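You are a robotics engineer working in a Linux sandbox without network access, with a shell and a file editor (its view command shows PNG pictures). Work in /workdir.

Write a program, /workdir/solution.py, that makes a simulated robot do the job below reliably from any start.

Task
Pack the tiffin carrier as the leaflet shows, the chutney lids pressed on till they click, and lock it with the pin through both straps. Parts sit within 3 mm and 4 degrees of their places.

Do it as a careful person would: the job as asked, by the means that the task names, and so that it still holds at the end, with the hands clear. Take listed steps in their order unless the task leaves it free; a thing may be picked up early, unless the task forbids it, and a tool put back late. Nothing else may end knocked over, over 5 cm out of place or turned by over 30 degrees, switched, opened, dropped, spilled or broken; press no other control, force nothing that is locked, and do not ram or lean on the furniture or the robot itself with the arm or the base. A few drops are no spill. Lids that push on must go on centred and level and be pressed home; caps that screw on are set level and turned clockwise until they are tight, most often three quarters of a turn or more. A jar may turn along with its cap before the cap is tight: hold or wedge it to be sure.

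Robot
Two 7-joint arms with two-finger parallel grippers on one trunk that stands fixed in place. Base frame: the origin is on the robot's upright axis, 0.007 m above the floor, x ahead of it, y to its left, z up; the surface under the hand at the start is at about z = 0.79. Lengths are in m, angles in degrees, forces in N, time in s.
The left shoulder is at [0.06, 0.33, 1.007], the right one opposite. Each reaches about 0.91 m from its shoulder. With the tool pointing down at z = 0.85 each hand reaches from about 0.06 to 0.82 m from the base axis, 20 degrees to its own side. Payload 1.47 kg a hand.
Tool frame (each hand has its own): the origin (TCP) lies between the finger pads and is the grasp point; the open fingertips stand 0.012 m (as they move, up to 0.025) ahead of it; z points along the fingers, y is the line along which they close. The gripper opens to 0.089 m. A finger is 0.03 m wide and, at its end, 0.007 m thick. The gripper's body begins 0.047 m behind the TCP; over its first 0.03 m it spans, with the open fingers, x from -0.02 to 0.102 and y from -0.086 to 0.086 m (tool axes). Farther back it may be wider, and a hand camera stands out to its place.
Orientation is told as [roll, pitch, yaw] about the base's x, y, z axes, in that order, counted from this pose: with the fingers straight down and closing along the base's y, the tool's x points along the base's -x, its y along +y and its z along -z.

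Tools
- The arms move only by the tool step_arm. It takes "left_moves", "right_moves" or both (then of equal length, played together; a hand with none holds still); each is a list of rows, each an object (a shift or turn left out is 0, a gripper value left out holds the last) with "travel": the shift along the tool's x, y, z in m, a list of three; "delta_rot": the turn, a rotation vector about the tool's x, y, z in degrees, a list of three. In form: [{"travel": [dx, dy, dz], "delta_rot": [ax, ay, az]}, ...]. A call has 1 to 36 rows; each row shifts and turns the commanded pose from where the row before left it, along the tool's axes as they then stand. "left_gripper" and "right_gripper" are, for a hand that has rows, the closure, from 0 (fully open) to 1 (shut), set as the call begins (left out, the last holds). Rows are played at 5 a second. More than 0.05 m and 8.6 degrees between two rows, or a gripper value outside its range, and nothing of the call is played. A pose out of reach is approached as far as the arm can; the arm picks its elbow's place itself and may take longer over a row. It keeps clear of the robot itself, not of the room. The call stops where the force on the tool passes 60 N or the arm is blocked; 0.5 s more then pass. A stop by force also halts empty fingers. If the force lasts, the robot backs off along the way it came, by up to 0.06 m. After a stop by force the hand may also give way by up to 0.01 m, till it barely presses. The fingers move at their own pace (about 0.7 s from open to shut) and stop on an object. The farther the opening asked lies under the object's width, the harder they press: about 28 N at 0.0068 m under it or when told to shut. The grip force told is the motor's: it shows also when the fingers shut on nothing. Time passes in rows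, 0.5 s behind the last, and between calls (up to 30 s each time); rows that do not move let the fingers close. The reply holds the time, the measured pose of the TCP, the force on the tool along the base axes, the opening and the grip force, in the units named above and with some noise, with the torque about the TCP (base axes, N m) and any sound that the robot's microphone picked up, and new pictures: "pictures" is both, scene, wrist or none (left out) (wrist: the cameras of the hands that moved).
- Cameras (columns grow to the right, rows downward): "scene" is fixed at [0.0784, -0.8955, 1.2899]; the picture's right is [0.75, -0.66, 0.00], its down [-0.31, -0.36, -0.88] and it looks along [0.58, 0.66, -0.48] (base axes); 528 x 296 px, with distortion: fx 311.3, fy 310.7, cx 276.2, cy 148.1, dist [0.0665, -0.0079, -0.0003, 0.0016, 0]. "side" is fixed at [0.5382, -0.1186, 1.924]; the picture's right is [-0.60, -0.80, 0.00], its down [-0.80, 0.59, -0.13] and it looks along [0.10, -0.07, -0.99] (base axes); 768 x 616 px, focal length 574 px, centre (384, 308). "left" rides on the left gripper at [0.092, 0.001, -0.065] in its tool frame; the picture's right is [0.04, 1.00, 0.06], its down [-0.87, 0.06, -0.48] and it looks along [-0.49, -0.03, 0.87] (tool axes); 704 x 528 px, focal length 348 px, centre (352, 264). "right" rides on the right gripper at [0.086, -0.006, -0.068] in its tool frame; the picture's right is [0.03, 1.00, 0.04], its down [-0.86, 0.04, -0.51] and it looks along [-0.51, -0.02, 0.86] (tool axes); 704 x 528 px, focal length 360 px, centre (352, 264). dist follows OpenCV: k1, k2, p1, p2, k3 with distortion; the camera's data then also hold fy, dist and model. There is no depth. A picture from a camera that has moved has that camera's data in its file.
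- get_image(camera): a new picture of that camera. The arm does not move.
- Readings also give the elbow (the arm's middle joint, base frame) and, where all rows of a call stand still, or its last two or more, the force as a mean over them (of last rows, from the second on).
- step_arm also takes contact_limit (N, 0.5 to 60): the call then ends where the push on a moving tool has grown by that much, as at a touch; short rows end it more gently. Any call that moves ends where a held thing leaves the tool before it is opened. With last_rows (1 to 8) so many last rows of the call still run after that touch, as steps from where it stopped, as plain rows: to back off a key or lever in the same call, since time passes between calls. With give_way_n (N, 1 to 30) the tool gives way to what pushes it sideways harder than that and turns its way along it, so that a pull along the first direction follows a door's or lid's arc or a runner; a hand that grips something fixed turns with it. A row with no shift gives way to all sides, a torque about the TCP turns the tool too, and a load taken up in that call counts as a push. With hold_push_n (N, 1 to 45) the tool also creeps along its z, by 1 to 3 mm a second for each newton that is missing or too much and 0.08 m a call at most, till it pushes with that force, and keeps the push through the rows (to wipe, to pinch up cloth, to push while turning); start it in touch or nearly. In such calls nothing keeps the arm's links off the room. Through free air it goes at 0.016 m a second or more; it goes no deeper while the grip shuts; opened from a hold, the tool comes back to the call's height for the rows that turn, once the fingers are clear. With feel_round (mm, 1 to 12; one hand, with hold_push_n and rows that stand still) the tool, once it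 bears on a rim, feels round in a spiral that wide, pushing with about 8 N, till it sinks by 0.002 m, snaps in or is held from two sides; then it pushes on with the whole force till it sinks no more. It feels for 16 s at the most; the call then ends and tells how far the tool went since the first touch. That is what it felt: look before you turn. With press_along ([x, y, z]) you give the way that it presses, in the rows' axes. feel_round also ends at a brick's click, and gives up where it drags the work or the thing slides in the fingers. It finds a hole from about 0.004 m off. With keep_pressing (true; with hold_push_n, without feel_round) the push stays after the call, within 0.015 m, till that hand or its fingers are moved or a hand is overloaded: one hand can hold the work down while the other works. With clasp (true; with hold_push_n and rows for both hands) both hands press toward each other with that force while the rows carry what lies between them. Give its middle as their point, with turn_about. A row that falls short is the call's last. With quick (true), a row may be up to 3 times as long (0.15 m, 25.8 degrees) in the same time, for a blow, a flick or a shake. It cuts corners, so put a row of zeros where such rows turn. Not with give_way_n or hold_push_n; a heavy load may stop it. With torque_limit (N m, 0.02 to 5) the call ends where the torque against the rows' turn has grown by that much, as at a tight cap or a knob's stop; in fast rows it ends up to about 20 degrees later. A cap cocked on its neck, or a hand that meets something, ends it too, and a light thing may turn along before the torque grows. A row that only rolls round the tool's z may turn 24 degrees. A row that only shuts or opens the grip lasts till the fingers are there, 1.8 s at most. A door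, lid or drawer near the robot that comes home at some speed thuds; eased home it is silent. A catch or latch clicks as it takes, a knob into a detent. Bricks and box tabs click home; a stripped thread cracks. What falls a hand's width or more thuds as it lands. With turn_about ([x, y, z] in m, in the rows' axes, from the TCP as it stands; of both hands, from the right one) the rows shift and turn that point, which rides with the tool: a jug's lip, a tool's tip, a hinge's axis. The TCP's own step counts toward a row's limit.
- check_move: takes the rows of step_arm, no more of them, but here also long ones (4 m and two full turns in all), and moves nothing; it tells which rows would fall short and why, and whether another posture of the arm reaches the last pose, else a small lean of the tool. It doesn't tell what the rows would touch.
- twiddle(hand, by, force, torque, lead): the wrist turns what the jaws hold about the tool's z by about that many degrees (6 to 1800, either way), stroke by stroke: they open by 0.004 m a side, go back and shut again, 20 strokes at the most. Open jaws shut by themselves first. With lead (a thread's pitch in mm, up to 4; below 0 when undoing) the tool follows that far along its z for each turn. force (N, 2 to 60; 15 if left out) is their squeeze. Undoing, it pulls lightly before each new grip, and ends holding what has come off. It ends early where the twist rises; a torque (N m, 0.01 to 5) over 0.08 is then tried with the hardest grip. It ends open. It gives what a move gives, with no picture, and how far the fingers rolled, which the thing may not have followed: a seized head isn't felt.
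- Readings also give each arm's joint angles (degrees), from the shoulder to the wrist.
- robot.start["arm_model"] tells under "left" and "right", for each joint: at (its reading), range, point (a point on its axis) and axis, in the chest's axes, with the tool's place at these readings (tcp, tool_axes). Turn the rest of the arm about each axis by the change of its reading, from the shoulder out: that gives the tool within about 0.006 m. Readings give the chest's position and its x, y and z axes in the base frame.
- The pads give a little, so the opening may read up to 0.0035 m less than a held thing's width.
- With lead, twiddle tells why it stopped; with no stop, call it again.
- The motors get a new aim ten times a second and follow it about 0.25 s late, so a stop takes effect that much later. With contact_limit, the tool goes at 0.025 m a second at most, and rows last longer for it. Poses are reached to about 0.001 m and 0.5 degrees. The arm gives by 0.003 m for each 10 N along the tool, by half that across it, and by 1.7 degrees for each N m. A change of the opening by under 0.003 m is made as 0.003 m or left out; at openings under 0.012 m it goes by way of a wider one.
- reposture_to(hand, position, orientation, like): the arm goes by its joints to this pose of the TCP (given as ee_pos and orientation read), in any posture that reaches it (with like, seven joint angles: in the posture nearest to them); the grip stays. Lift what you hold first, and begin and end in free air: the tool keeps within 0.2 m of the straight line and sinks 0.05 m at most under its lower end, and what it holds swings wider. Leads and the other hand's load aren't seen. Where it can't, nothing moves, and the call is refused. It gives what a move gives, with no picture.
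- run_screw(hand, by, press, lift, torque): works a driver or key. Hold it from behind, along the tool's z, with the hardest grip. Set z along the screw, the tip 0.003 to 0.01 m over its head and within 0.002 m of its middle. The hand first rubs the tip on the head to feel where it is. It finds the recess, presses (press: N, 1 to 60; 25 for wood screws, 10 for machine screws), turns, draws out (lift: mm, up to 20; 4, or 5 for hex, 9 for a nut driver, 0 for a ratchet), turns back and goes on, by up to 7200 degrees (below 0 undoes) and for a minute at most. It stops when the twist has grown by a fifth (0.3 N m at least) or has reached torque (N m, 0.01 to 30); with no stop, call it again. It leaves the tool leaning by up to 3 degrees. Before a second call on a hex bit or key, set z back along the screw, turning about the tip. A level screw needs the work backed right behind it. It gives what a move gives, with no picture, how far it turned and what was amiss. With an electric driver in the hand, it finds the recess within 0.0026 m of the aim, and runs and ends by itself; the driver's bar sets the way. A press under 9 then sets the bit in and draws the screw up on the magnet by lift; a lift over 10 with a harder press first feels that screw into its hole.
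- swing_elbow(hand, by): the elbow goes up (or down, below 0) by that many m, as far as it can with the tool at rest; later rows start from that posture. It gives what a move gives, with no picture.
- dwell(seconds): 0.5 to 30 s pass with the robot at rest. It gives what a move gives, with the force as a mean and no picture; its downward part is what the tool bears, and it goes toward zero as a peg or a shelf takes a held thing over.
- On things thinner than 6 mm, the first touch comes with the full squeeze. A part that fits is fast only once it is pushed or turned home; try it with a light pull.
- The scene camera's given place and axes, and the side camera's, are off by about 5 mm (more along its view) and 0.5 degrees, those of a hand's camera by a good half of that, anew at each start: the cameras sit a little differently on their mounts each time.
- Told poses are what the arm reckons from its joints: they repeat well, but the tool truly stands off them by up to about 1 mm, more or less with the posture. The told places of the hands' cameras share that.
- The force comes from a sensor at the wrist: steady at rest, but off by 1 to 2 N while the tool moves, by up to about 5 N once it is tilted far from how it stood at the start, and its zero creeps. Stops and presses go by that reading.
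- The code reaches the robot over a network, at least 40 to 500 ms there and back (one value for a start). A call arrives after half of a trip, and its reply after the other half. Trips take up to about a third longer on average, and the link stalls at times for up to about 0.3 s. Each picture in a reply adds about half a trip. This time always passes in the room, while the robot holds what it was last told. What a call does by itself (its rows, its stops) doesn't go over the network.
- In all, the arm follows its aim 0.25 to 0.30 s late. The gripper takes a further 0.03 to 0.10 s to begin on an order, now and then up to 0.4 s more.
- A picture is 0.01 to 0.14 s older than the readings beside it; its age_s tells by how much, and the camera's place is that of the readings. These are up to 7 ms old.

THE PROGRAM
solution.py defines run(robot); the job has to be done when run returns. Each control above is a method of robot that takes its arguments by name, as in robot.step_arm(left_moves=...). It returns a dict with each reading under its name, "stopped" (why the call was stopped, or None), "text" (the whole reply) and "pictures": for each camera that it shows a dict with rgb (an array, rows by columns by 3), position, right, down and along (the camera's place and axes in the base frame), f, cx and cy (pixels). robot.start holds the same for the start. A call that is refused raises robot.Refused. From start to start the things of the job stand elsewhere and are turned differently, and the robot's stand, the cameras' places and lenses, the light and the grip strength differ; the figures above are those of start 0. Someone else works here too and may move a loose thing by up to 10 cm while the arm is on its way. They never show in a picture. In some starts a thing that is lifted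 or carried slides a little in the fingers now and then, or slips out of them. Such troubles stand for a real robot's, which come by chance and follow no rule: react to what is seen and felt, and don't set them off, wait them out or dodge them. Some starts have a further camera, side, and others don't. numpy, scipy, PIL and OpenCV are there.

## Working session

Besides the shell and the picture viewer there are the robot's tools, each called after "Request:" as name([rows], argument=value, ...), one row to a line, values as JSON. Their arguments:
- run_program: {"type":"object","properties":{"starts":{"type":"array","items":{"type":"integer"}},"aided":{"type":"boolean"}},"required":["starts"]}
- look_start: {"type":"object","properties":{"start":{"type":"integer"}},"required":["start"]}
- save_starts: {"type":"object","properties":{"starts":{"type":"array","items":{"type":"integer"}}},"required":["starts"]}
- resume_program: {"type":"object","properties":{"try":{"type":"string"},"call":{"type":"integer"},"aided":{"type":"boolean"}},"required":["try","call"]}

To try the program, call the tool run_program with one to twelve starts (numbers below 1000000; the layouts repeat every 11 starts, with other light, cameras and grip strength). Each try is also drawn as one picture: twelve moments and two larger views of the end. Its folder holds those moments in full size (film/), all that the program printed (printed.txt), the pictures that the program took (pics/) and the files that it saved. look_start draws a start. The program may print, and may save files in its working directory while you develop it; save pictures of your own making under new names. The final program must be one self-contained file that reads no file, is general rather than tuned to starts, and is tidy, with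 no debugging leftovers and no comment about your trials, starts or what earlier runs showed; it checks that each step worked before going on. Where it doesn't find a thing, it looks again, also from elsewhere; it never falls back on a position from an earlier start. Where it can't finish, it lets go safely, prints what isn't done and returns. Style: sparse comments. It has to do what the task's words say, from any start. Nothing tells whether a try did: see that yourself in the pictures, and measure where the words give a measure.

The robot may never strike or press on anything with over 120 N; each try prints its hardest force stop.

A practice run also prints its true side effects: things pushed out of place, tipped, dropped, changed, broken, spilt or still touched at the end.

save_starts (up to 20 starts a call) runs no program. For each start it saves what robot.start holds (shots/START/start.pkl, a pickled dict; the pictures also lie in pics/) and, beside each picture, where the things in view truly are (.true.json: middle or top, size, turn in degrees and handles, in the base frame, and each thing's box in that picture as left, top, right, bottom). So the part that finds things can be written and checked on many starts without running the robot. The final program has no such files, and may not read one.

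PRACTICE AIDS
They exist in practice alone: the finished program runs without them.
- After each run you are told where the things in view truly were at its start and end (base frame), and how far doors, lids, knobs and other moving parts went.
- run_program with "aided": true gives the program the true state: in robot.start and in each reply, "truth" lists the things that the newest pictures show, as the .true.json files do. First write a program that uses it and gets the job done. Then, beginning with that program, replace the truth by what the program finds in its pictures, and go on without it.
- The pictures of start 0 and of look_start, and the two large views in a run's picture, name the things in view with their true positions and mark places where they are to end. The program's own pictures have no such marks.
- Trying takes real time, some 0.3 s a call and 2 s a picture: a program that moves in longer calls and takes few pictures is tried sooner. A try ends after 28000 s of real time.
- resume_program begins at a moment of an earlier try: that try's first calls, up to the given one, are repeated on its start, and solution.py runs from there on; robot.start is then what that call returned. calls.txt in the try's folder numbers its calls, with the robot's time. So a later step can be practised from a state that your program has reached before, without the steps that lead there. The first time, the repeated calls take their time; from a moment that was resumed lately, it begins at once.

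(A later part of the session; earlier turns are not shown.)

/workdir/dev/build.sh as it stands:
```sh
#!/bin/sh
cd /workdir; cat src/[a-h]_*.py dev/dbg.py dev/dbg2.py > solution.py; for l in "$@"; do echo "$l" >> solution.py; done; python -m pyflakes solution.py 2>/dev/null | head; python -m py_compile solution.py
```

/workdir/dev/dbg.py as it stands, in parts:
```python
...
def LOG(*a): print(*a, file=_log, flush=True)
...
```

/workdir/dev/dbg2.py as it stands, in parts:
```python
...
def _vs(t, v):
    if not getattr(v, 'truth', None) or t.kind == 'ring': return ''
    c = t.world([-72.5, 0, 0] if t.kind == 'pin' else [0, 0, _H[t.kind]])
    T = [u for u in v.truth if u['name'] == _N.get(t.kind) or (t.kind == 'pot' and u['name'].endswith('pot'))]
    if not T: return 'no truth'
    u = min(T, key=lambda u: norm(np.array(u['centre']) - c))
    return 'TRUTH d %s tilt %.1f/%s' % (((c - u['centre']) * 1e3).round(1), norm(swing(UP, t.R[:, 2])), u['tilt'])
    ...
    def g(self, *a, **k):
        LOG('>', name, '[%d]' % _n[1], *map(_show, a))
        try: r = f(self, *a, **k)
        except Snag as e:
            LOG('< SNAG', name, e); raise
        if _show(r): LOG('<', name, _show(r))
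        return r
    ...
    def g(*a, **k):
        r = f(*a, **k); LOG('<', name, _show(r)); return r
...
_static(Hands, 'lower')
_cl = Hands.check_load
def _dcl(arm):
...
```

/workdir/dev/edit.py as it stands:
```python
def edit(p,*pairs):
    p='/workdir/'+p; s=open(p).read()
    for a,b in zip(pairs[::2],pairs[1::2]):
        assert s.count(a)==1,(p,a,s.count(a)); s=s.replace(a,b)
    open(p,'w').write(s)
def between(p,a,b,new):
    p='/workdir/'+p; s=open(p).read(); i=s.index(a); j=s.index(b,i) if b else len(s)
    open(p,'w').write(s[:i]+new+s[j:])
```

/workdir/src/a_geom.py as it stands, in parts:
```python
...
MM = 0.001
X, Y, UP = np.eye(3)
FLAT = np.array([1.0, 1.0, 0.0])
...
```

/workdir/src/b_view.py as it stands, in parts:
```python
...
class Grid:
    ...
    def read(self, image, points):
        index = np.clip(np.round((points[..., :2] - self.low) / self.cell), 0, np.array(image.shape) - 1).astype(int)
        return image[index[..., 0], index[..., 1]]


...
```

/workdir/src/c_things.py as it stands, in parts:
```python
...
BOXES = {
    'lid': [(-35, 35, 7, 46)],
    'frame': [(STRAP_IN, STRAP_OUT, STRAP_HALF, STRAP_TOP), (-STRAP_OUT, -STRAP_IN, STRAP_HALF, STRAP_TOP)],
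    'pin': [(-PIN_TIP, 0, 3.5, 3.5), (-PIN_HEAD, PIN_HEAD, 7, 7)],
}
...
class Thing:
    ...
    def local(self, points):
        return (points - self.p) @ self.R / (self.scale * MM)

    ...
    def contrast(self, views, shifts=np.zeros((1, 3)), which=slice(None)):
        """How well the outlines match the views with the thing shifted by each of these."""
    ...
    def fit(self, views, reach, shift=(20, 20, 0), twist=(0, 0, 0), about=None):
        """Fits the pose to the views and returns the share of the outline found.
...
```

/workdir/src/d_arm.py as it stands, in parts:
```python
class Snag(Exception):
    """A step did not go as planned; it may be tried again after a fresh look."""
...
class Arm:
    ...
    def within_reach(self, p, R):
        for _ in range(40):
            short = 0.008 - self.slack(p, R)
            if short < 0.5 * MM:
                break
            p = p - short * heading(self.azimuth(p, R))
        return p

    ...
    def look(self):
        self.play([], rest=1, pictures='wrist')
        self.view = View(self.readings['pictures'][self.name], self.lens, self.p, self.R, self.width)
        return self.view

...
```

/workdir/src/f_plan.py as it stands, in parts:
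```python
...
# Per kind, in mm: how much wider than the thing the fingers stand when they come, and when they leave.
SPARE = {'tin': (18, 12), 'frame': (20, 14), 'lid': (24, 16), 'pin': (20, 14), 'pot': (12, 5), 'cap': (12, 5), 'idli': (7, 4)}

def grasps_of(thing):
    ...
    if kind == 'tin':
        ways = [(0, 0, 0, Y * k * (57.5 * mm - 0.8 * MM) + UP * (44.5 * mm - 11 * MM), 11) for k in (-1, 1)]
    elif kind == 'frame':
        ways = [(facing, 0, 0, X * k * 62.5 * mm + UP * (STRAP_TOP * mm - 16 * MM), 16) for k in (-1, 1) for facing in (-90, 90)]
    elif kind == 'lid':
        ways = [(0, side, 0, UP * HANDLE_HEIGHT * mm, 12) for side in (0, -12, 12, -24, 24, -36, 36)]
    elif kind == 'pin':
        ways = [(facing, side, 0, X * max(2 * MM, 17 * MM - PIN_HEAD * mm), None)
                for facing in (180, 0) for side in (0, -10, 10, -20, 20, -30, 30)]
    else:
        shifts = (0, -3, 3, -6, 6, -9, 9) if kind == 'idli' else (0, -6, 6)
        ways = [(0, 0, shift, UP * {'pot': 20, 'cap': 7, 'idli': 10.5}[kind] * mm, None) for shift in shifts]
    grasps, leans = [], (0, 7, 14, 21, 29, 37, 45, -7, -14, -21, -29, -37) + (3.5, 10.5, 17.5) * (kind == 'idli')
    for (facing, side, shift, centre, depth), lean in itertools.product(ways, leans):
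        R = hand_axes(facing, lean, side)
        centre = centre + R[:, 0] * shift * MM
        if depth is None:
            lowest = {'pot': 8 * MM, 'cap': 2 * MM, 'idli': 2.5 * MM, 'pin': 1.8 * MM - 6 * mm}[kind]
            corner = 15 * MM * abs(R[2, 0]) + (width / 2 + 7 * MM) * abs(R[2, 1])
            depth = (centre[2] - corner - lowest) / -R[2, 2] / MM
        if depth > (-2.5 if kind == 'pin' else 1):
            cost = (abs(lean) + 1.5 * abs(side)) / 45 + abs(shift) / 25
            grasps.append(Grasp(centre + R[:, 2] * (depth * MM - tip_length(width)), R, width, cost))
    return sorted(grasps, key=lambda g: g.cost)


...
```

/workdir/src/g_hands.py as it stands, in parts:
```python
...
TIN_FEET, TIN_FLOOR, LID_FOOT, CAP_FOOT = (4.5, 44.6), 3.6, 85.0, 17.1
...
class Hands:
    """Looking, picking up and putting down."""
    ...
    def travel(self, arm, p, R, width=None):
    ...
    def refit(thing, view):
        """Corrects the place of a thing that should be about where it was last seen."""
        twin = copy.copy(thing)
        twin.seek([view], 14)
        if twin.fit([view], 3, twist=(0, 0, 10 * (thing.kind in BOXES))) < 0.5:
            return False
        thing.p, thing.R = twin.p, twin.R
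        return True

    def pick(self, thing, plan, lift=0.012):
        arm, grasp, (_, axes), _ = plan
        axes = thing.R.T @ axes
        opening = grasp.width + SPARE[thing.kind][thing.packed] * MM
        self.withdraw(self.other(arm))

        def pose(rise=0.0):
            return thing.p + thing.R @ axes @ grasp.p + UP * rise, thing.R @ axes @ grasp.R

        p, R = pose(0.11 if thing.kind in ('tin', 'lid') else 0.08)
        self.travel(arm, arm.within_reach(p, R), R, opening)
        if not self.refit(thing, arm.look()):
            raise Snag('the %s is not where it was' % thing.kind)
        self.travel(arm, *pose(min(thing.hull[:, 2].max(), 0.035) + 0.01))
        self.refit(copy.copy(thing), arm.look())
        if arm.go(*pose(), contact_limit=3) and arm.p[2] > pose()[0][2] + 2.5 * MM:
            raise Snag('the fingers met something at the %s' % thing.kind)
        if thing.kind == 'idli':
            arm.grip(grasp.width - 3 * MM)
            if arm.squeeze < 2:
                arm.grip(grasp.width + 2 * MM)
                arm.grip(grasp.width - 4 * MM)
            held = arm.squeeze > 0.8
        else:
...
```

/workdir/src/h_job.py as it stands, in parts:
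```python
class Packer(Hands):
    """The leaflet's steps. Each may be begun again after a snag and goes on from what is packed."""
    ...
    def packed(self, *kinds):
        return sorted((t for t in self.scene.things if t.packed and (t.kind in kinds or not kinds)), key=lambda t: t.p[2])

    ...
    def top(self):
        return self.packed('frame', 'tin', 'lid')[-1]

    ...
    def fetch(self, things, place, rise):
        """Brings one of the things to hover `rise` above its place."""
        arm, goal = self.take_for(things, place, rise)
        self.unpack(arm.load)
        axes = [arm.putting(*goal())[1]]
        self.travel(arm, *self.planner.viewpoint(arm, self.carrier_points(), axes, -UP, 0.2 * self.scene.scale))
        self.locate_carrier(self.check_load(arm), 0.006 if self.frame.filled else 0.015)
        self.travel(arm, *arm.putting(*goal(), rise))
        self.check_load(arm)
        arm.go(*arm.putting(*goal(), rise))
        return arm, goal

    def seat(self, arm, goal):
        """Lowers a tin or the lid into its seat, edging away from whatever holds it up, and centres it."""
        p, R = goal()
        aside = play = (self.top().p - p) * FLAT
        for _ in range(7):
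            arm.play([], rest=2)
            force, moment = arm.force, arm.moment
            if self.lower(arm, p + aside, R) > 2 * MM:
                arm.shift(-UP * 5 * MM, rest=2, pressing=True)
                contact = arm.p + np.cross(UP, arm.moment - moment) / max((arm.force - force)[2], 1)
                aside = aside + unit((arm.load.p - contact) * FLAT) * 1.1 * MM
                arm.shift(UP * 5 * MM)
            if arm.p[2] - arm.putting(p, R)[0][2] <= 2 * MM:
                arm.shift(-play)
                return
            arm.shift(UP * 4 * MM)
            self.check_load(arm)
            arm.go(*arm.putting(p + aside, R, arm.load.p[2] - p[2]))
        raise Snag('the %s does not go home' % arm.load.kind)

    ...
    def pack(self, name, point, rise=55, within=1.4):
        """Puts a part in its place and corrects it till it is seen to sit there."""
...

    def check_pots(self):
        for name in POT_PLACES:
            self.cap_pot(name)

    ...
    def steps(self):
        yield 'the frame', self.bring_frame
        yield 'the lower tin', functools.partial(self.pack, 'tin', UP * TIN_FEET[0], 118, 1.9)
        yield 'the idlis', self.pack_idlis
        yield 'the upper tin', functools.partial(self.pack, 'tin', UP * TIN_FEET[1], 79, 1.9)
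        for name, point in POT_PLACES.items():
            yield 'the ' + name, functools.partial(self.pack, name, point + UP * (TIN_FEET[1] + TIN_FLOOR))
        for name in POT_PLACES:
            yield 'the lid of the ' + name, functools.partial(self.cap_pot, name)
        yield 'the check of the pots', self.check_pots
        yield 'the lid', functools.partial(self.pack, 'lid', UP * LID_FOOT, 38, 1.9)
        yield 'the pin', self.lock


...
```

Request:
run_program(starts=[0,4,2], aided=true)

```text
start 0: the program ran to its end; ended at 1075 s after 407 calls; force stops 0; side effects: none; picture: runs/013_start0/film.png
truly, at the start (base frame, m): tiffin frame middle [0.745, -0.217, 0.861], turned -119.0 degrees; tiffin tin middle [0.858, -0.017, 0.819], turned 169.0 degrees; tiffin tin middle [0.539, -0.267, 0.819], turned 173.0 degrees; idli middle [0.719, 0.178, 0.807], turned -27.0 degrees; idli middle [0.656, 0.229, 0.807], turned 150.0 degrees; idli middle [0.652, 0.135, 0.807], turned -97.0 degrees; mint chutney pot middle [0.585, -0.477, 0.805], turned 160.0 degrees; tomato chutney pot middle [0.541, -0.573, 0.805], turned -157.0 degrees; tiffin lid middle [0.568, -0.071, 0.82], turned -87.0 degrees; locking pin middle [0.699, -0.501, 0.797], turned -118.0 degrees; chutney pot lid middle [0.469, -0.426, 0.797], turned 149.0 degrees; chutney pot lid middle [0.433, -0.568, 0.797], turned 149.0 degrees; steel idli dish middle [0.69, 0.183, 0.802], turned 175.0 degrees
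truly, at the end (base frame, m): tiffin frame middle [0.589, 0.0, 0.861], turned -90.0 degrees; tiffin tin middle [0.59, 0.002, 0.825], turned 170.0 degrees; tiffin tin middle [0.59, 0.003, 0.877], turned -166.0 degrees; idli middle [0.572, 0.032, 0.813], turned 101.0 degrees; idli middle [0.625, 0.002, 0.813], turned 26.0 degrees; idli middle [0.572, -0.029, 0.813], turned -95.0 degrees; mint chutney pot middle [0.44, -0.51, 0.805], turned 172.0 degrees; tomato chutney pot middle [0.625, 0.001, 0.868], turned 146.0 degrees; tiffin lid middle [0.68, 0.39, 0.82], turned -27.0 degrees; locking pin middle [0.699, -0.501, 0.797], turned -118.0 degrees; chutney pot lid middle [0.469, -0.426, 0.797], turned 149.0 degrees; chutney pot lid middle [0.433, -0.568, 0.797], turned 149.0 degrees
Snag: the pot slipped out of the fingers
Snag: the carrier is not where it was
Snag: the pot slipped out of the fingers
Snag: the carrier is not where it was
Snag: the carrier is not where it was
Snag: the carrier is not where it was
Not done: the green pot, the lid of the red pot, the lid of the green pot, the check of the pots, the lid, the pin

start 4: the program ran to its end; ended at 1142 s after 512 calls; force stops 0; side effects: none; picture: runs/013_start4/film.png
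truly, at the start (base frame, m): tiffin frame middle [0.753, -0.176, 0.769], turned -128.0 degrees; tiffin tin middle [0.592, -0.011, 0.733], turned 169.0 degrees; tiffin tin middle [0.575, -0.238, 0.733], turned -175.0 degrees; idli middle [0.773, 0.207, 0.723], turned 17.0 degrees; idli middle [0.684, 0.241, 0.723], turned 97.0 degrees; idli middle [0.705, 0.183, 0.723], turned -104.0 degrees; mint chutney pot middle [0.61, -0.404, 0.722], turned 178.0 degrees; tomato chutney pot middle [0.627, -0.473, 0.722], turned 167.0 degrees; tiffin lid middle [0.76, 0.014, 0.734], turned -72.0 degrees; locking pin middle [0.725, -0.43, 0.714], turned -58.0 degrees; chutney pot lid middle [0.477, -0.396, 0.714], turned 169.0 degrees; chutney pot lid middle [0.527, -0.483, 0.714], turned 166.0 degrees; cream cleaner middle [0.485, -0.674, 0.813], turned 62.0 degrees
truly, at the end (base frame, m): tiffin frame middle [0.59, 0.0, 0.769], turned -89.0 degrees; tiffin tin middle [0.59, -0.001, 0.782], turned -142.0 degrees; tiffin tin middle [0.591, 0.0, 0.738], turned -112.0 degrees; idli middle [0.576, -0.027, 0.728], turned -92.0 degrees; idli middle [0.575, 0.026, 0.728], turned 83.0 degrees; idli middle [0.621, -0.001, 0.728], turned -28.0 degrees; mint chutney pot middle [0.558, 0.0, 0.775], turned -170.0 degrees; tomato chutney pot middle [0.618, 0.0, 0.775], turned -119.0 degrees; tiffin lid middle [0.59, -0.001, 0.828], turned -90.0 degrees; locking pin middle [0.725, -0.43, 0.714], turned -58.0 degrees; chutney pot lid middle [0.618, 0.0, 0.786], turned -131.0 degrees; chutney pot lid middle [0.558, 0.0, 0.786], turned 158.0 degrees
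Snag: the fingers missed the tin
Snag: the pin is not where it was
Snag: the pin is not where it was
Snag: the pin is not where it was
Snag: the pin is not where it was
Snag: the pin is not where it was
Not done: the pin

start 2: the program ran to its end; ended at 1323 s after 596 calls; force stops 0; side effects: none; picture: runs/013_start2/film.png
truly, at the start (base frame, m): tiffin frame middle [0.733, 0.103, 0.753], turned -94.0 degrees; tiffin tin middle [0.679, 0.257, 0.719], turned -177.0 degrees; tiffin tin middle [0.591, 0.018, 0.719], turned -178.0 degrees; idli middle [0.59, 0.466, 0.71], turned 164.0 degrees; idli middle [0.522, 0.495, 0.71], turned 107.0 degrees; idli middle [0.542, 0.437, 0.71], turned 75.0 degrees; mint chutney pot middle [0.721, -0.067, 0.709], turned -162.0 degrees; tomato chutney pot middle [0.704, -0.192, 0.709], turned -152.0 degrees; tiffin lid middle [0.55, 0.173, 0.72], turned -38.0 degrees; locking pin middle [0.811, -0.101, 0.702], turned -96.0 degrees; chutney pot lid middle [0.637, -0.116, 0.702], turned 174.0 degrees; chutney pot lid middle [0.634, -0.214, 0.702], turned -148.0 degrees; steel urad dal canister middle [0.682, -0.451, 0.765], turned -56.0 degrees; steel idli dish middle [0.564, 0.47, 0.706], turned 177.0 degrees; washing-up liquid middle [0.451, 0.629, 0.803], turned -46.0 degrees
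truly, at the end (base frame, m): tiffin frame middle [0.604, -0.005, 0.752], turned -88.0 degrees; tiffin tin middle [0.604, -0.004, 0.724], turned 94.0 degrees; tiffin tin middle [0.603, -0.005, 0.765], turned 172.0 degrees; idli middle [0.589, 0.019, 0.715], turned -65.0 degrees; idli middle [0.591, -0.03, 0.715], turned -162.0 degrees; idli middle [0.632, -0.004, 0.715], turned 22.0 degrees; mint chutney pot middle [0.576, -0.006, 0.758], turned -20.0 degrees; tomato chutney pot middle [0.631, -0.005, 0.758], turned -171.0 degrees; tiffin lid middle [0.604, -0.005, 0.808], turned -88.0 degrees; locking pin middle [0.831, -0.102, 0.702], turned -84.0 degrees; chutney pot lid middle [0.632, -0.005, 0.768], turned 16.0 degrees; chutney pot lid middle [0.576, -0.006, 0.769], turned -146.0 degrees
Snag: the pin slipped out of the fingers
Snag: the pin slipped out of the fingers
Snag: the fingers missed the pin
Snag: the pin slipped out of the fingers
Snag: the pin slipped out of the fingers
Snag: the pin slipped out of the fingers
Not done: the pin
```

```bash
cd /workdir && cat > dev/s.sh <<'EOF'
#!/bin/sh
# s.sh RUN k n : the n log lines before the k-th snag
awk -v k=$2 -v n=${3:-10} '/SNAG/ { if (!prev) { c++; if (c==k) { for (i=NR-n;i<NR;i++) print L[i]; print; exit } } prev=1; next } { prev=0; L[NR]=$0 }' /workdir/runs/$1/log.txt | grep -v "] look v" | sed 's/  */ /g; s/\[ /[/g; s/ \]/]/g; s/TRUTH //' | cut -c1-${4:-160}
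EOF
chmod +x dev/s.sh; dev/s.sh 013_start2 1 13; dev/s.sh 013_start2 3 9; dev/s.sh 013_start4 2 4; dev/s.sh 013_start0 2 5; dev/s.sh 013_start0 4 5;
```

```text
===== the pin
> lock [440]
> pick [440] pin (right tilt20 ([0.8046 -0.1741 0.703] )) 0.0120
 [441] t974 l n21 [0.3994 0.4601 1.2201] err [-0.6 0.1 0.1] 0.3 F [1. 1.2 0.] M [-0.07 0.16 0.02] w 29.2/0.0 q7 18 
 [442] t980 r n27 [0.7958 -0.1776 0.8068] err [0.1 -1. 0.] 0.4 F [1.6 0.3 -0.4] M [-0.02 0.13 0.01] w 32.8/0.0 q7 -48 
 fit pin solid 0.62 moved [0.8 1.7 0.] [-0. -0. 0.3] d [0.6 -0.1 -0.3] tilt 1.0/1 v103
 [444] t984 r n6 [0.7961 -0.1778 0.744] err [0.2 -0.8 0.1] 0.2 F [1.4 0.4 -0.4] M [-0.04 0.16 0.01] w 32.8/0.0 q7 -48 
 fit pin solid 0.45 moved [-1. 1.4 0.] [-0. -0. -1.2] d [2.2 -0.8 -0.3] tilt 1.0/1 v104
 [446] t986 r n1 [0.7963 -0.1775 0.7277] err [0.4 -0.5 0.9] 0.1 F [1.1 0.3 0.2] M [-0.01 0.16 0.01] w 32.8/0.1 q7 -47 3 TOUCH 
 [447] t988 r n0 [0.7964 -0.1777 0.7278] F [1.2 0.2 -0.] M [-0.04 0.15 0.01] w 12.8/28.2 q7 -47 
 [448] t989 r n1 [0.7965 -0.1775 0.7395] err [0.2 0. -0.2] 0.1 F [1.4 0.1 0.2] M [0. 0.19 0.01] w 0.0/23.2 q7 -48 RAISED 
< SNAG pick the pin slipped out of the fingers
 [500] t1110 r n18 [0.8044 -0.1814 0.8079] err [-0.4 -0.5 -0.5] 0.3 F [1.2 0.3 -0.2] M [-0.04 0.11 0.02] w 32.8/0.1 q7 -94 
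 fit pin solid 0.63 moved [0.2 1.3 0.] [0. 0. 0.4] d [-0.8 1.1 -0.3] tilt 1.0/1 v125
 [502] t1113 r n6 [0.8044 -0.1799 0.745] err [-0.2 0.3 -0.5] 0.4 F [1.3 0.2 -0.1] M [-0.02 0.15 0.03] w 32.8/0.1 q7 -96 
 fit pin solid 0.45 moved [0.4 1.6 0.] [-0. -0. 0.2] d [-1.1 0.7 -0.3] tilt 1.0/1 v126
 [504] t1115 r n1 [0.8042 -0.1799 0.7281] err [-0.4 0.3 -0.3] 0.3 F [1. 0.4 0.2] M [-0.04 0.15 0.03] w 32.8/0.0 q7 -97 3 
 [505] t1117 r n0 [0.8043 -0.1804 0.728] F [0.9 0.2 0.8] M [0. 0.15 0.04] w 0.0/22.7 q7 -97 
 [506] t1118 r n0 [0.8042 -0.1804 0.728] F [1. 0.1 0.] M [0. 0.15 0.04] w 32.8/0.0 q7 -97 
< SNAG pick the fingers missed the pin
 [411] t916 l n20 [0.3995 0.4609 1.2195] err [-0.5 0.9 -0.5] 0.4 F [-0.2 0.8 0.2] M [-0.04 0.04 -0.02] w 30.3/0.1 q7 38 
 [412] t921 r n21 [0.7629 -0.5038 0.8192] err [0.3 -0.1 0.7] 0.3 F [0.9 -0.8 0.] M [0.07 0.06 0.05] w 33.3/0.1 q7 60 
 fit pin solid 0.32 moved [0.3 0.4 0.] [-0. 0. 3.1] d [-5.9 3.4 -0.3] tilt 1.0/1 v108
< SNAG pick the pin is not where it was
< pick right
 [258] t705 r n25 [0.5937 -0.1069 1.0751] err [-0.5 0. 0.8] 0.3 F [0.6 0.1 0.] M [0.04 0.01 -0.01] w 54.3/18.0 q7 14 
 load pot [0.41, 0.1, 0.02] moved(tool) [-0.1 0.4 -0.8] [-0. 0. -0.] d [-0.5 -0.4 0.8] tilt 0.2/0 v074
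 fit tin solid 0.35 moved [1. 0.6 0.] [0. 0. 0.] d [-0.5 0.1 -1.] tilt 0.0/0 v074
< SNAG fetch the carrier is not where it was
< pick right
 [326] t871 r n25 [0.5935 -0.1078 1.0739] err [-0.9 0.2 -0.1] 0.3 F [0.1 0. -0.4] M [0.05 -0.01 0.] w 53.7/17.9 q7 12 
 load pot [0.41, 0.08, 0.0] moved(tool) [-0.1 0.3 -0.9] [0. -0. 0.] d [0.1 -0.3 0.2] tilt 0.1/0 v098
 fit tin solid 0.34 moved [-0.4 0.8 0.] [0. 0. 0.] d [-0.3 0.1 -1.] tilt 0.0/0 v098
< SNAG fetch the carrier is not where it was
```

```bash
cd /workdir && python dev/f.py 013_start2 103 104 013_start4 108 013_start0 74
```

```text
(no output)
```

View /workdir/v/a.png

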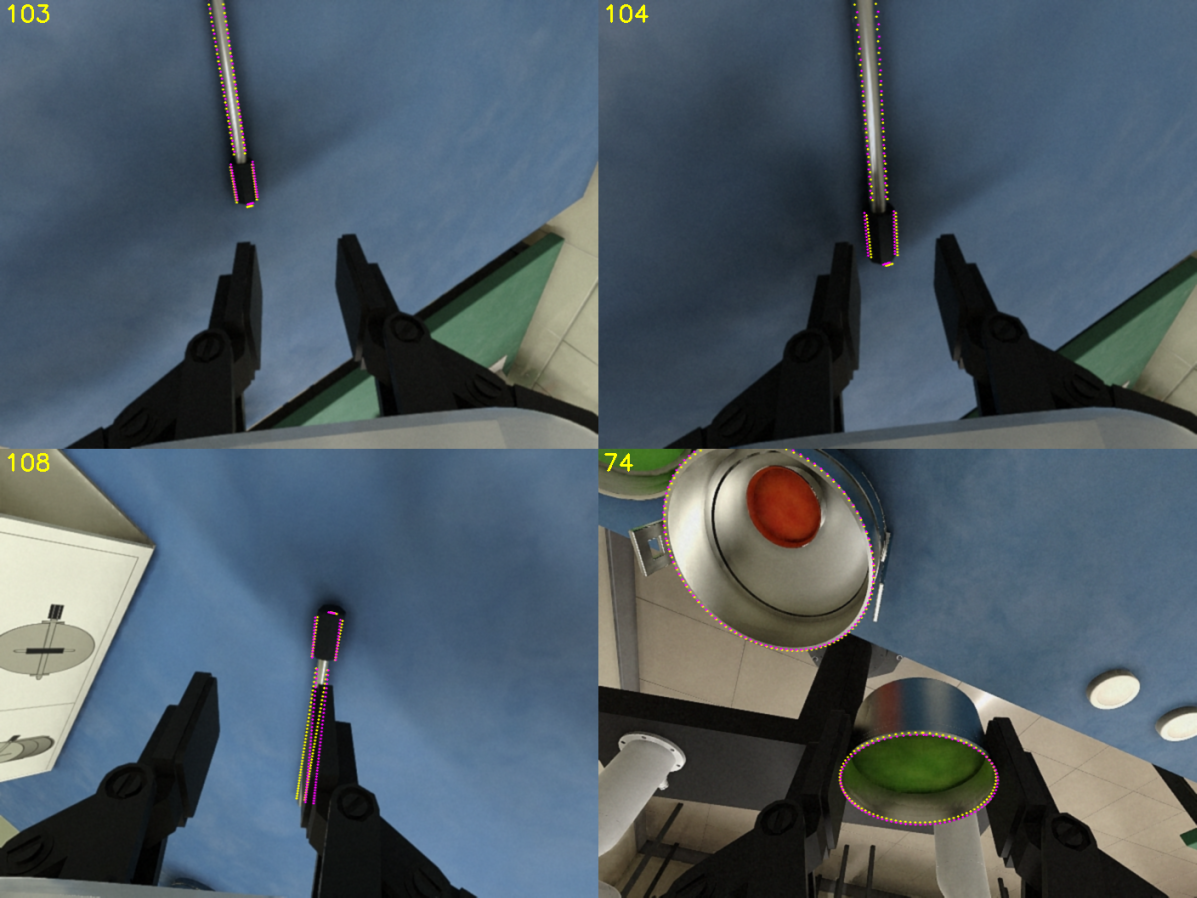

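```bash
cd /workdir && dev/s.sh 013_start0 1 5; dev/s.sh 013_start0 3 5; cat > dev/g.sh <<'EOF'
#!/bin/sh
# g.sh RUN 'from regex' 'to regex' [width]
awk -v a="$2" -v b="$3" '$0~a{on=1} on{print} on&&$0~b&&$0!~a{on=0}' /workdir/runs/$1/log.txt | grep -v "] look v\|fit frame\|^STATE" | sed 's/  */ /g; s/\[ /[/g; s/ \]/]/g; s/TRUTH //; s/ q7 [-0-9]*//; s/ t[0-9]* / /' | cut -c1-${4:-150}
EOF
chmod +x dev/g.sh; dev/g.sh 013_start0 '> seat' '< in_place' | head -40
```

```text
 [191] t538 r n2 [0.5402 -0.5732 0.8207] err [-0.1 0. -0.] 0.2 F [0. 0.2 0.5] M [-0.05 -0.01 0.] w 67.5/0.1 q7 -5 3 
 [192] t540 r n0 [0.5402 -0.5731 0.8211] F [-0. 0.2 0.7] M [-0.01 0. 0.] w 54.0/18.5 q7 -5 
 [193] t541 r n1 [0.5404 -0.5732 0.8325] err [0.1 -0. -0.3] 0.2 F [-0.2 0.3 -0.4] M [-0.06 -0.06 -0.01] w 54.0/18.1 q7 -5 
< pick right
 [194] t546 r n32 [0.5361 -0.2372 1.0879] err [3.1 -234. 1.2] 4.6 F [0.2 0.2 0.3] M [-0.04 0.02 0.01] w 48.3/0.1 q7 26 RAISED thud
< SNAG fetch the pot slipped out of the fingers
 [293] t790 r n2 [0.5849 -0.4775 0.8204] err [0. 0.3 -0.3] 0.3 F [0.6 -0.3 0.8] M [0.04 0.06 0.] w 67.2/0.1 q7 -13 3 
 [294] t791 r n0 [0.5847 -0.4774 0.8204] F [0.6 -0.2 0.9] M [0.04 0.06 -0.01] w 54.3/18.1 q7 -13 
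 [295] t792 r n1 [0.5846 -0.4779 0.8317] err [-0.2 -0.3 -0.9] 0.2 F [0.5 -0.3 0.] M [0.03 0.05 0.] w 54.3/19.0 q7 -13 
< pick right
 [296] t794 r n25 [0.5843 -0.4774 0.9344] err [-10.8 -369.9 -140.] 10.4 F [0. -0.4 0.1] M [0.07 0. -0.01] w 49.7/0.1 q7 -14 RAISED 
< SNAG fetch the pot slipped out of the fingers
> seat [80] right 
 [81] r n0 [0.5286 0.04 1.0046] F [-0.7 -0. -1.2] M [0.08 -0.04 -0.05] w 6.7/27.6 
 [82] r n4 [0.5287 0.0395 0.8616] err [0.5 0. -0.4] 0.4 F [-0.4 -0.1 -1.2] M [0.08 -0.02 -0.02] w 6.7/28.0 4 
 [83] r n1 [0.5287 0.0394 0.8618] err [0.5 -0.1 -0.2] 0.4 F [-0.4 -0.2 -1.2] M [0.09 -0.03 -0.02] w 6.7/27.8 
 [84] r n9 [0.5283 0.0399 0.8569] err [0.1 0.4 12.3] 0.2 F [-0.8 -0.1 -0.8] M [0.06 -0.03 -0.04] w 6.7/27.1 4 TOUCH 
< lower 0.0053
 [85] r n1 [0.5282 0.0407 0.8555] err [-0.1 0.8 3.6] 0.5 F [-1.5 0.8 4.8] M [-0.32 0.02 -0.1] w 6.7/28.1 
 [86] r n1 [0.5281 0.0389 0.856] err [-0.2 -1. -0.9] 0.0 F [-0.6 -0.2 -0.6] M [0.05 -0.04 -0.01] w 6.7/27.8 
 [87] r n1 [0.5284 0.0391 0.8606] err [0.1 -0.6 -0.1] 0.1 F [-0.4 -0.1 -1.2] M [0.08 -0.01 -0.02] w 6.7/28.0 
 load tin [0.66, 0.66, 0.64] moved(tool) [1. -0.3 1.8] [-0.4 2.8 0.1] d [-0.6 -1.2 0.6] tilt 3.1/3 v026
 [89] r n1 [0.5297 0.04 0.8616] err [-0.1 0.1 0.5] 0.4 F [-0.9 -0.1 -1.1] M [0.08 -0.07 -0.04] w 6.7/27.6 
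 [90] r n0 [0.5298 0.0399 0.8616] F [-0.7 -0.2 -1.] M [0.05 -0.05 -0.05] w 6.7/27.4 
 [91] r n1 [0.5298 0.0399 0.8634] err [0. 0. 0.5] 0.3 F [-0.5 -0.3 -1.2] M [0.1 -0.04 -0.01] w 6.7/27.6 
 [92] r n9 [0.5304 0.04 0.853] err [0.6 0.1 7.5] 0.3 F [-0.7 0. 0.3] M [0.07 -0.19 -0.04] w 6.7/27.5 4 TOUCH 
< lower 0.0005
 [93] r n1 [0.5304 0.04 0.853] err [0. 0. 0.] 0.1 F [-0.9 -0.2 -0.] M [-0.08 -0.12 -0.04] w 6.7/27.8 
 [94] r n0 [0.5298 0.039 0.8529] F [-0.7 -0.1 -0.1] M [0.01 -0.06 -0.03] w 18.1/0.1 
 [95] r n3 [0.5301 0.0389 0.8973] err [0.3 -0.1 -0.6] 0.3 F [-0.7 0. -0.4] M [0.03 -0.11 -0.06] w 18.1/0.0 
> in_place [95] tin 2.1500
 [96] r n18 [0.5106 -0.017 1.0285] err [-0.5 -0.9 0.2] 0.5 F [-0.5 -0.3 -0.1] M [0.01 -0.08 0.] w 18.1/0.1 
 fit tin solid 0.88 moved [-0.6 -0. 0.] [0. 0. 0.] d [-0.1 0.2 -1.] tilt 0.0/0 v027
 [98] r n6 [0.5933 -0.0117 1.0316] err [-0.6 -0.6 -0.2] 0.2 F [0.3 -0.8 0.3] M [0.04 -0.03 0.] w 18.1/0.0 
 fit tin solid 0.78 moved [-0. -0.3 0.1] [-0.6 -0. -0.] d [-0.1 0.1 -0.9] tilt 0.6/0 v028
< in_place True
> seat [175] right 
 [176] r n0 [0.5154 -0.001 1.0103] F [0. -0.1 -0.8] M [0.02 0.07 0.01] w 5.1/27.4 
 [177] r n3 [0.5168 0.0004 0.9176] err [-0.1 -0. -0.4] 0.1 F [-0.1 -0.2 -0.6] M [0.02 0.06 0.01] w 5.1/26.5 4 
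 [178] r n1 [0.5168 0.0003 0.9179] err [-0.1 -0.1 -0.1] 0.1 F [-0.1 -0.1 -0.5] M [0.01 0.06 0.01] w 5.1/26.6 
 [179] r n9 [0.5171 0.0008 0.9075] err [0.2 0.4 6.9] 0.2 F [-0.4 -0.2 1.6] M [-0.07 0.09 0.01] w 5.1/26.5 4 TOUCH 
< lower -0.0001
 [180] r n1 [0.5152 -0.0002 0.9076] err [-0.4 0. 0.1] 0.0 F [0.8 0.1 0.1] M [-0.05 0.04 0.] w 5.1/26.5 
 [181] r n0 [0.5151 -0.0001 0.9075] F [0.3 0.1 0.4] M [-0.04 0.01 0.01] w 18.1/0.0 
 [182] r n3 [0.5156 0. 0.9528] err [0.5 0.1 0.3] 0.1 F [-0.1 0. 0.6] M [-0.01 -0.01 0.02] w 18.1/0.1 
> in_place [182] tin 2.1500
 [183] r n16 [0.5311 -0.0534 1.0641] err [1.1 0.2 -0.1] 0.4 F [-0.3 0.1 0.4] M [-0.04 -0.06 -0.01] w 18.1/0.2 
 fit tin solid 0.60 moved [0. 0.7 0.] [0. 0. 0.] d [-0.3 -0.1 -1.] tilt 0.0/0 v051
 [185] r n7 [0.5699 0.0327 1.0647] err [0.7 -0.2 0.] 0.3 F [0.2 -0.3 1.1] M [-0.03 -0.01 0.01] w 18.1/0.1 
 fit tin solid 0.55 moved [0.1 -0.4 0.4] [-0.6 -0.4 0.] d [-0.4 -0.3 -0.6] tilt 0.7/0 v052
< in_place True
```

```bash
cd /workdir && python - <<'EOF'
exec(open('dev/edit.py').read())
edit('src/f_plan.py',"'pin': (20, 14)","'pin': (13, 13)","for side in (0, -10, 10, -20, 20, -30, 30)]","for side in range(-18, 19, 3)]",
"'pin': 1.8 * MM - 6 * mm}","'pin': 0.8 * MM - 6 * mm}",
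"""        if depth > (-2.5 if kind == 'pin' else 1):
            cost = (abs(lean) + 1.5 * abs(side)) / 45 + abs(shift) / 25
""","""        if depth > 1:
            cost = (abs(lean) + 1.5 * abs(side)) / 45 + abs(shift) / 25 + max(0, 5 - depth) / 4 * (kind == 'pin')
""")
edit('src/g_hands.py','''        if twin.fit([view], 3, twist=(0, 0, 10 * (thing.kind in BOXES))) < 0.5:
            return False
        thing.p, thing.R = twin.p, twin.R
        return True
''','''        share = twin.fit([view], 3, twist=(0, 0, 10 * (thing.kind in BOXES)))
        if 0.25 < share < 0.5:
            # Where the table is not behind it, its outline is an edge all the same.
            twin.cue = 'any'
            share = twin.fit([view], 1.2, (1, 1, 0)) - 0.1
        if share >= 0.5:
            thing.p, thing.R = twin.p, twin.R
        return share >= 0.5
''',
'''        p, R = pose(0.11 if thing.kind in ('tin', 'lid') else 0.08)
        self.travel(arm, arm.within_reach(p, R), R, opening)
''','''        rise = 0.11 if thing.kind in ('tin', 'lid') else 0.08
        p, R = pose(rise)
        self.travel(arm, arm.within_reach(p - R[:, 1] * R[2, 1] * rise, R), R, opening)
''')
edit('src/h_job.py','aside = play = (self.top().p - p) * FLAT',"aside = play = ([t for t in self.packed('frame', 'tin') if t is not arm.load][-1].p - p) * FLAT / 2",
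"axes, -UP, 0.2 * self.scene.scale))","axes, -UP, 0.14 * self.scene.scale))",
"""    def check_pots(self):
""","""    def check_upper_tin(self):
        self.pack('tin', UP * TIN_FEET[1], within=1.9)
""","yield 'the check of the pots', self.check_pots","yield 'the check of the pots', self.check_upper_tin","118, 1.9","118, 1.6","79, 1.9","79, 1.6","38, 1.9","38, 1.6")
edit('dev/dbg2.py','''_cl = Hands.check_load''','''_ld = Packer.look_down
def _dld(self, *a):
    _mute.append(0)
    try: v = _ld(self, *a)
    finally: sh = _mute[1:]; _mute.clear()
    T = [u for u in v.truth or [] if u['name'] == 'tiffin frame']
    LOG('    down', v.name, sh[:-13], 'play', ((self.top().p - self.frame.p) * 1e3)[:2].round(1), 'top', _vs(self.top(), v)[6:], 'frame %.2f' % self.frame.contrast([v])[0], _vs(self.frame, v)[6:-11], 'yaw %.1f' % self.frame.yaw, T[0]['yaw'] if T else '', 'eye', self.frame.local(v.eye).round())
    return v
Packer.look_down = _dld
_cl = Hands.check_load''')
EOF
for r in 013_start0 013_start4 013_start2; do grep -A7 "^> pick" runs/$r/log.txt | grep "fit " | sed 's/  */ /g; s/\[ /[/g; s/ \]/]/g; s/on leaf/leaf/; s/moved.*TRUTH d//; s/tilt.* v/v/; s/ fit //' | paste - - | head -16; done
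```

```text
lid solid 0.92  [-0.5 0.1 -0.8] v016	lid solid 0.95  [-0.6 0.1 -0.8] v017
frame solid 0.87  [0. 0.2 -0.] v019	frame solid 0.85  [-0.5 0.2 -0.] v020
tin solid 1.00  [0.3 -1. -0.8] v022	tin solid 1.00  [0.5 -1.4 -0.8] v023
idli leaf 0.56  [0. 1. -0.1] v029	idli leaf 0.58  [-0.1 0.3 -0.1] v030
idli leaf 0.97  [-0.4 -0.2 -0.1] v034	idli leaf 0.76  [-1.1 -0.1 -0.1] v035
idli leaf 0.82  [-0.5 -0.1 -0.1] v039	idli leaf 0.74  [-0.2 -0.4 -0.1] v040
tin solid 1.00  [-0. -0.7 -0.8] v047	tin solid 0.80  [0. -1. -0.8] v048
pot red 1.00  [-0.1 -0.4 -0.1] v053	pot red 0.99  [-0.3 -0.4 -0.1] v054
pot red 1.00  [-0.9 -0.8 -0.1] v064	pot red 0.96  [-0.8 -0.5 -0.1] v065
pot red 1.00  [-0.2 0. -0.6] v069	pot red 1.00  [0. 0.1 -0.6] v070
pot green 1.00  [-0.7 -0.3 -0.1] v072	pot green 0.79  [-1. -0.2 -0.1] v073
pot green 1.00  [-0.8 0.2 -0.1] v085	pot green 0.75  [-1. 0. -0.1] v086
pot green 1.00  [-0.9 0.3 -0.1] v096	pot green 0.72  [-1.2 0.1 -0.1] v097
pot green 1.00  [-0.8 -0.5 -0.1] v109	pot green 0.72  [-1.2 -0.4 -0.1] v110
pot green 1.00  [-0.2 0.4 -0.1] v121	pot green 0.82  [-0.3 0.7 -0.1] v122
tin solid 0.80  [0.2 0. -0.1] v016	tin solid 0.00  [-4.8 91.1 -0.1] v017
tin solid 1.00  [0.8 0.6 -0.1] v026	tin solid 1.00  [1. 1.1 -0.1] v027
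frame solid 0.94  [0.3 -0.2 0.1] v029	frame solid 0.94  [0.4 -0.4 0.1] v030
tin solid 1.00  [-0.3 -0.4 -0.1] v032	tin solid 0.82  [0.1 -0.8 -0.1] v033
idli leaf 0.96  [0.5 0.8 0.3] v038	idli leaf 0.94  [0.3 1.2 0.3] v039
idli leaf 0.72  [1.2 0.1 0.3] v043	idli leaf 0.61  [0.7 0.4 0.3] v044
idli any 0.96  [0.7 0.7 0.2] v048	idli any 0.93  [0.1 1. 0.2] v049
idli leaf 0.85  [0.4 1.7 0.3] v051	idli leaf 0.75  [-0.1 1.8 0.3] v052
tin solid 0.64  [0.7 1.8 -0.1] v058	tin solid 0.53  [0.3 1.9 -0.1] v059
pot red 1.00  [0.8 -0.8 -0.4] v064	pot red 1.00  [0.5 -0.6 -0.4] v065
pot red 1.00  [0.1 0.8 -0.5] v069	pot red 0.94  [-0.4 0.9 -0.5] v070
pot green 1.00  [-0.3 -0.5 -0.4] v072	pot green 0.81  [-0.4 -0.6 -0.4] v073
cap solid 1.00  [0.5 -0.4 0.3] v077	cap solid 1.00  [0.6 -0.5 0.3] v078
cap any 0.75  [0.5 0.8 0.] v083	cap any 0.76  [0.2 1. 0.] v084
cap any 0.79  [0.1 1. 0.] v086	cap any 0.75  [-0.3 1.1 0.] v087
cap solid 1.00  [0.5 -0.6 0.3] v089	cap solid 1.00  [0.4 -0.7 0.3] v090
tin solid 1.00  [-0.1 -0.1 0.5] v016	tin solid 0.90  [0.2 0.2 0.5] v017
frame solid 0.86  [0.1 0.1 0.] v020	frame solid 0.87  [0.2 0.4 0.] v021
tin solid 1.00  [0.2 0.3 0.5] v023	tin solid 1.00  [0.2 0.1 0.5] v024
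tin solid 0.67  [-0.2 -0.1 0.1] v034	tin solid 0.47  [0.6 0.2 0.1] v035
idli leaf 0.85  [0.5 0.4 0.7] v038	idli leaf 0.51  [0.7 0.5 0.7] v039
idli leaf 0.97  [0.3 0.1 0.7] v043	idli leaf 0.90  [0.4 0.1 0.7] v044
idli leaf 0.92  [0.3 -0.1 0.7] v048	idli leaf 0.76  [0.6 -0.2 0.7] v049
tin solid 0.86  [0.3 1. 0.5] v055	tin solid 0.78  [0.5 0.7 0.5] v056
pot red 1.00  [-0. -0.4 0.1] v064	pot red 1.00  [0.1 -0.4 0.1] v065
pot red 0.82  [-0.3 0.3 0.] v069	pot red 0.71  [-0.7 0.1 0.] v070
pot green 1.00  [0.6 0.1 0.1] v072	pot green 1.00  [0.2 -0. 0.1] v073
pot green 1.00  [-0.3 -0.1 0.] v077	pot green 0.85  [-0.9 -0.1 0.] v078
pot green 1.00  [-0.4 -0. 0.] v080	pot green 0.90  [-0.7 -0.1 0.] v081
cap solid 1.00  [-0. -0.1 0.3] v083	cap solid 1.00  [0.5 -0.1 0.3] v084
cap solid 1.00  [-0.3 -0.2 0.3] v089	cap solid 1.00  [0.2 0.1 0.3] v090
lid solid 0.83  [0.2 -0. 0.3] v097	lid solid 0.99  [-0. -0.1 0.3] v098
```

```bash
cd /workdir && python - <<'EOF'
exec(open('dev/edit.py').read())
edit('src/g_hands.py','''        self.refit(copy.copy(thing), arm.look())
''','''        if copy.copy(thing).fit([arm.look()], 2, (3, 3, 0)) < 0.25:
            raise Snag('the %s is not where it was' % thing.kind)
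''')
EOF
dev/g.sh 013_start4 '= the red pot' '< in_place' | tail -n +11 | head -22; dev/g.sh 013_start4 '> set_cap' '< in_place' | tail -n +18 | head -28
```

```text
 [224] r n0 [0.6249 -0.4671 0.7415] F [0.6 -0.3 0.4] M [0.05 0.11 0.01] w 46.2/16.2 
 [225] r n1 [0.6251 -0.4668 0.753] err [-0. 0.2 -0.3] 0.2 F [0.6 -0.3 -0.4] M [0.06 0.09 0.] w 46.2/16.3 
< pick right
 [226] r n30 [0.5563 0.051 0.9968] err [2.3 -0.4 0.4] 0.5 F [0.6 -0.2 -0.2] M [0.07 0.1 0.02] w 46.2/16.4 
 load pot [0.59, 0.83, 0.83] moved(tool) [-3.1 -0.4 5.8] [0. 1.6 -0.] d [-3.1 -0.7 -6.2] tilt 1.9/0 v066
 fit tin solid 0.75 moved [0. 0.6 0.] [0. 0. 0.] d [-0.2 -0.4 -0.2] tilt 0.0/0 v066
 [228] r n11 [0.6162 -0.0018 0.8611] err [0.4 0.1 0.1] 0.2 F [0.7 -0.4 -0.7] M [0.06 0.07 0.01] w 46.2/15.8 
 load pot [0.82, 0.8, 0.77] moved(tool) [0.5 -0.1 -0.8] [-0. 0.5 0.] d [-2.8 -0.4 -5.2] tilt 0.5/2 v067
 [230] r n1 [0.6165 -0.0017 0.8613] err [0.6 0.3 0.8] 0.3 F [0.6 -0.4 -0.5] M [0.06 0.09 0.01] w 46.2/16.5 
< fetch (right )
 [231] r n2 [0.6162 -0.0016 0.8044] err [0.3 0.4 -0.1] 0.3 F [0.5 -0.3 -0.3] M [0.04 0.06 0.02] w 45.9/15.0 2.5 
 [232] r n1 [0.6163 -0.0017 0.8048] err [0.4 0.3 0.3] 0.3 F [0.4 -0.3 -0.3] M [0.05 0.06 0.01] w 45.9/14.7 
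 [233] r n6 [0.6162 -0.0017 0.7954] err [0.3 0.3 2.2] 0.3 F [0.5 -0.5 0.7] M [0.05 0.05 0.01] w 45.9/15.4 2.5 TOUCH 
< lower -0.0048
 [234] r n0 [0.6154 -0.002 0.7955] F [0.5 -0.3 0.2] M [0.06 0.09 0.02] w 52.0/0.1 
 [235] r n4 [0.6152 -0.0024 0.8401] err [-0.2 -0.4 -0.4] 0.4 F [0.8 -0.6 0.] M [0.08 0.1 0.01] w 52.0/0.1 
> in_place [235] pot 1.6500
 [236] r n10 [0.5424 0.0052 0.9809] err [-0.4 0.2 -0.3] 0.2 F [0.3 -0.4 -0.2] M [0.04 0.08 0.02] w 52.0/0.1 
 fit tin solid 0.79 moved [-0.8 0.5 0.] [0. 0. 0.] d [0. -0.4 -0.2] tilt 0.0/0 v068
 fit pot red 1.00 moved [3.3 0.2 0.] [0. 0. 0.] d [0.1 -0.5 -0.5] tilt 0.0/0 v068
< in_place False
< fetch (right )
 fit pot red 1.00 moved [0.2 0.4 0.] [0. 0. 0.] d [0. 0. -0.5] tilt 0.0/0 v080
 [284] r n2 [0.6124 -0.0018 0.8149] err [0.4 0.2 -0.7] 0.2 F [0.7 -0.4 0.1] M [0.07 0.09 0.02] w 53.7/27.6 2.5 
 [285] r n1 [0.6124 -0.0016 0.8154] err [0.4 0.4 -0.2] 0.2 F [0.8 -0.4 0.] M [0.06 0.1 0.02] w 53.7/27.9 
 [286] r n10 [0.6129 -0.0016 0.8055] err [0.9 0.4 9.] 0.2 F [0.7 -0.3 0.9] M [0.05 0.13 0.01] w 53.7/27.5 2.5 TOUCH 
< lower 0.0020
 [287] r n0 [0.6129 -0.0016 0.8055] F [0.7 -0.3 0.2] M [0.04 0.11 0.02] w 58.8/0.1 
 [288] r n4 [0.6125 -0.0019 0.8496] err [-0.4 -0.3 -0.9] 0.4 F [0.7 -0.2 -0.2] M [0.03 0.1 0.02] w 58.8/0.0 
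< set_cap cap
> press_cap [288] cap
 [289] r n8 [0.541 0.004 0.9812] err [-1.3 -0.6 -0.3] 0.4 F [0.3 -0.3 -0.2] M [0.07 0.09 0.03] w 58.8/0.0 
 fit tin solid 0.79 moved [-0.5 -0.6 0.] [0. 0. 0.] d [0. -0.3 -0.2] tilt 0.0/0 v081
 fit cap any 0.97 moved [-0.1 -0.5 0.] [0. 0. 0.] d [0.4 -1. -1.] tilt 0.0/0 v081
 [291] r n17 [0.6185 -0.0022 0.8312] err [-0.9 -0.2 0.1] 0.2 F [0.9 -0.1 -0.] M [0.01 0.09 0.02] w 0.0/22.3 
 [292] r n11 [0.6194 -0.0018 0.8177] err [0. 0.2 7.6] 0.2 F [0.8 -0.1 0.9] M [0.01 0.11 0.02] w 0.0/21.9 2.5 TOUCH 
 [293] r n1 [0.6192 -0.0018 0.8176] err [0.2 0.3 2.9] 0.4 F [0.6 0. 4.6] M [0. 0.08 0.02] w 0.0/22.0 
 [294] r n1 [0.6198 -0.0014 0.8174] err [1. 1. 5.7] 0.7 F [-0.3 -0.6 7.7] M [0. 0.1 0.03] w 0.0/21.7 
 [295] r n1 [0.6203 -0.0017 0.8173] err [2.5 1.5 8.6] 0.8 F [-0.5 -0.1 11.7] M [0.04 0.13 0.02] w 0.0/22.3 
 [296] r n1 [0.6195 -0.0018 0.8163] err [3.2 1.8 10.6] 1.0 F [1.5 0.6 12.7] M [0.07 0.07 0.02] w 0.0/22.4 snap
 [297] r n5 [0.6191 -0.0021 0.8176] err [-0.3 -0.3 -0.1] 0.2 F [0.6 -0.1 0.3] M [0.03 0.08 0.] w 0.0/22.8 
 [298] r n2 [0.6189 -0.0023 0.8571] err [-0.5 -0.5 -0.6] 0.3 F [0.8 -0.1 0.1] M [0.01 0.11 0.] w 0.0/22.8 
< press_cap True
> pack [298] cap [0. 26.5 65.3]
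> in_place [298] cap 1.8000
 [299] r n8 [0.5725 0.0427 0.9817] err [0.5 -1.1 0.3] 0.2 F [0.6 -0.2 0.3] M [0.05 0.09 0.] w 0.0/22.0 
 fit tin solid 0.82 moved [0.5 0.4 0.] [0. 0. 0.] d [-0. -0.3 -0.2] tilt 0.0/0 v082
 fit cap any 1.00 moved [-0.4 -0.4 0.] [0. 0. 0.] d [-0.1 -0.4 0.] tilt 0.0/0 v082
< in_place False
```

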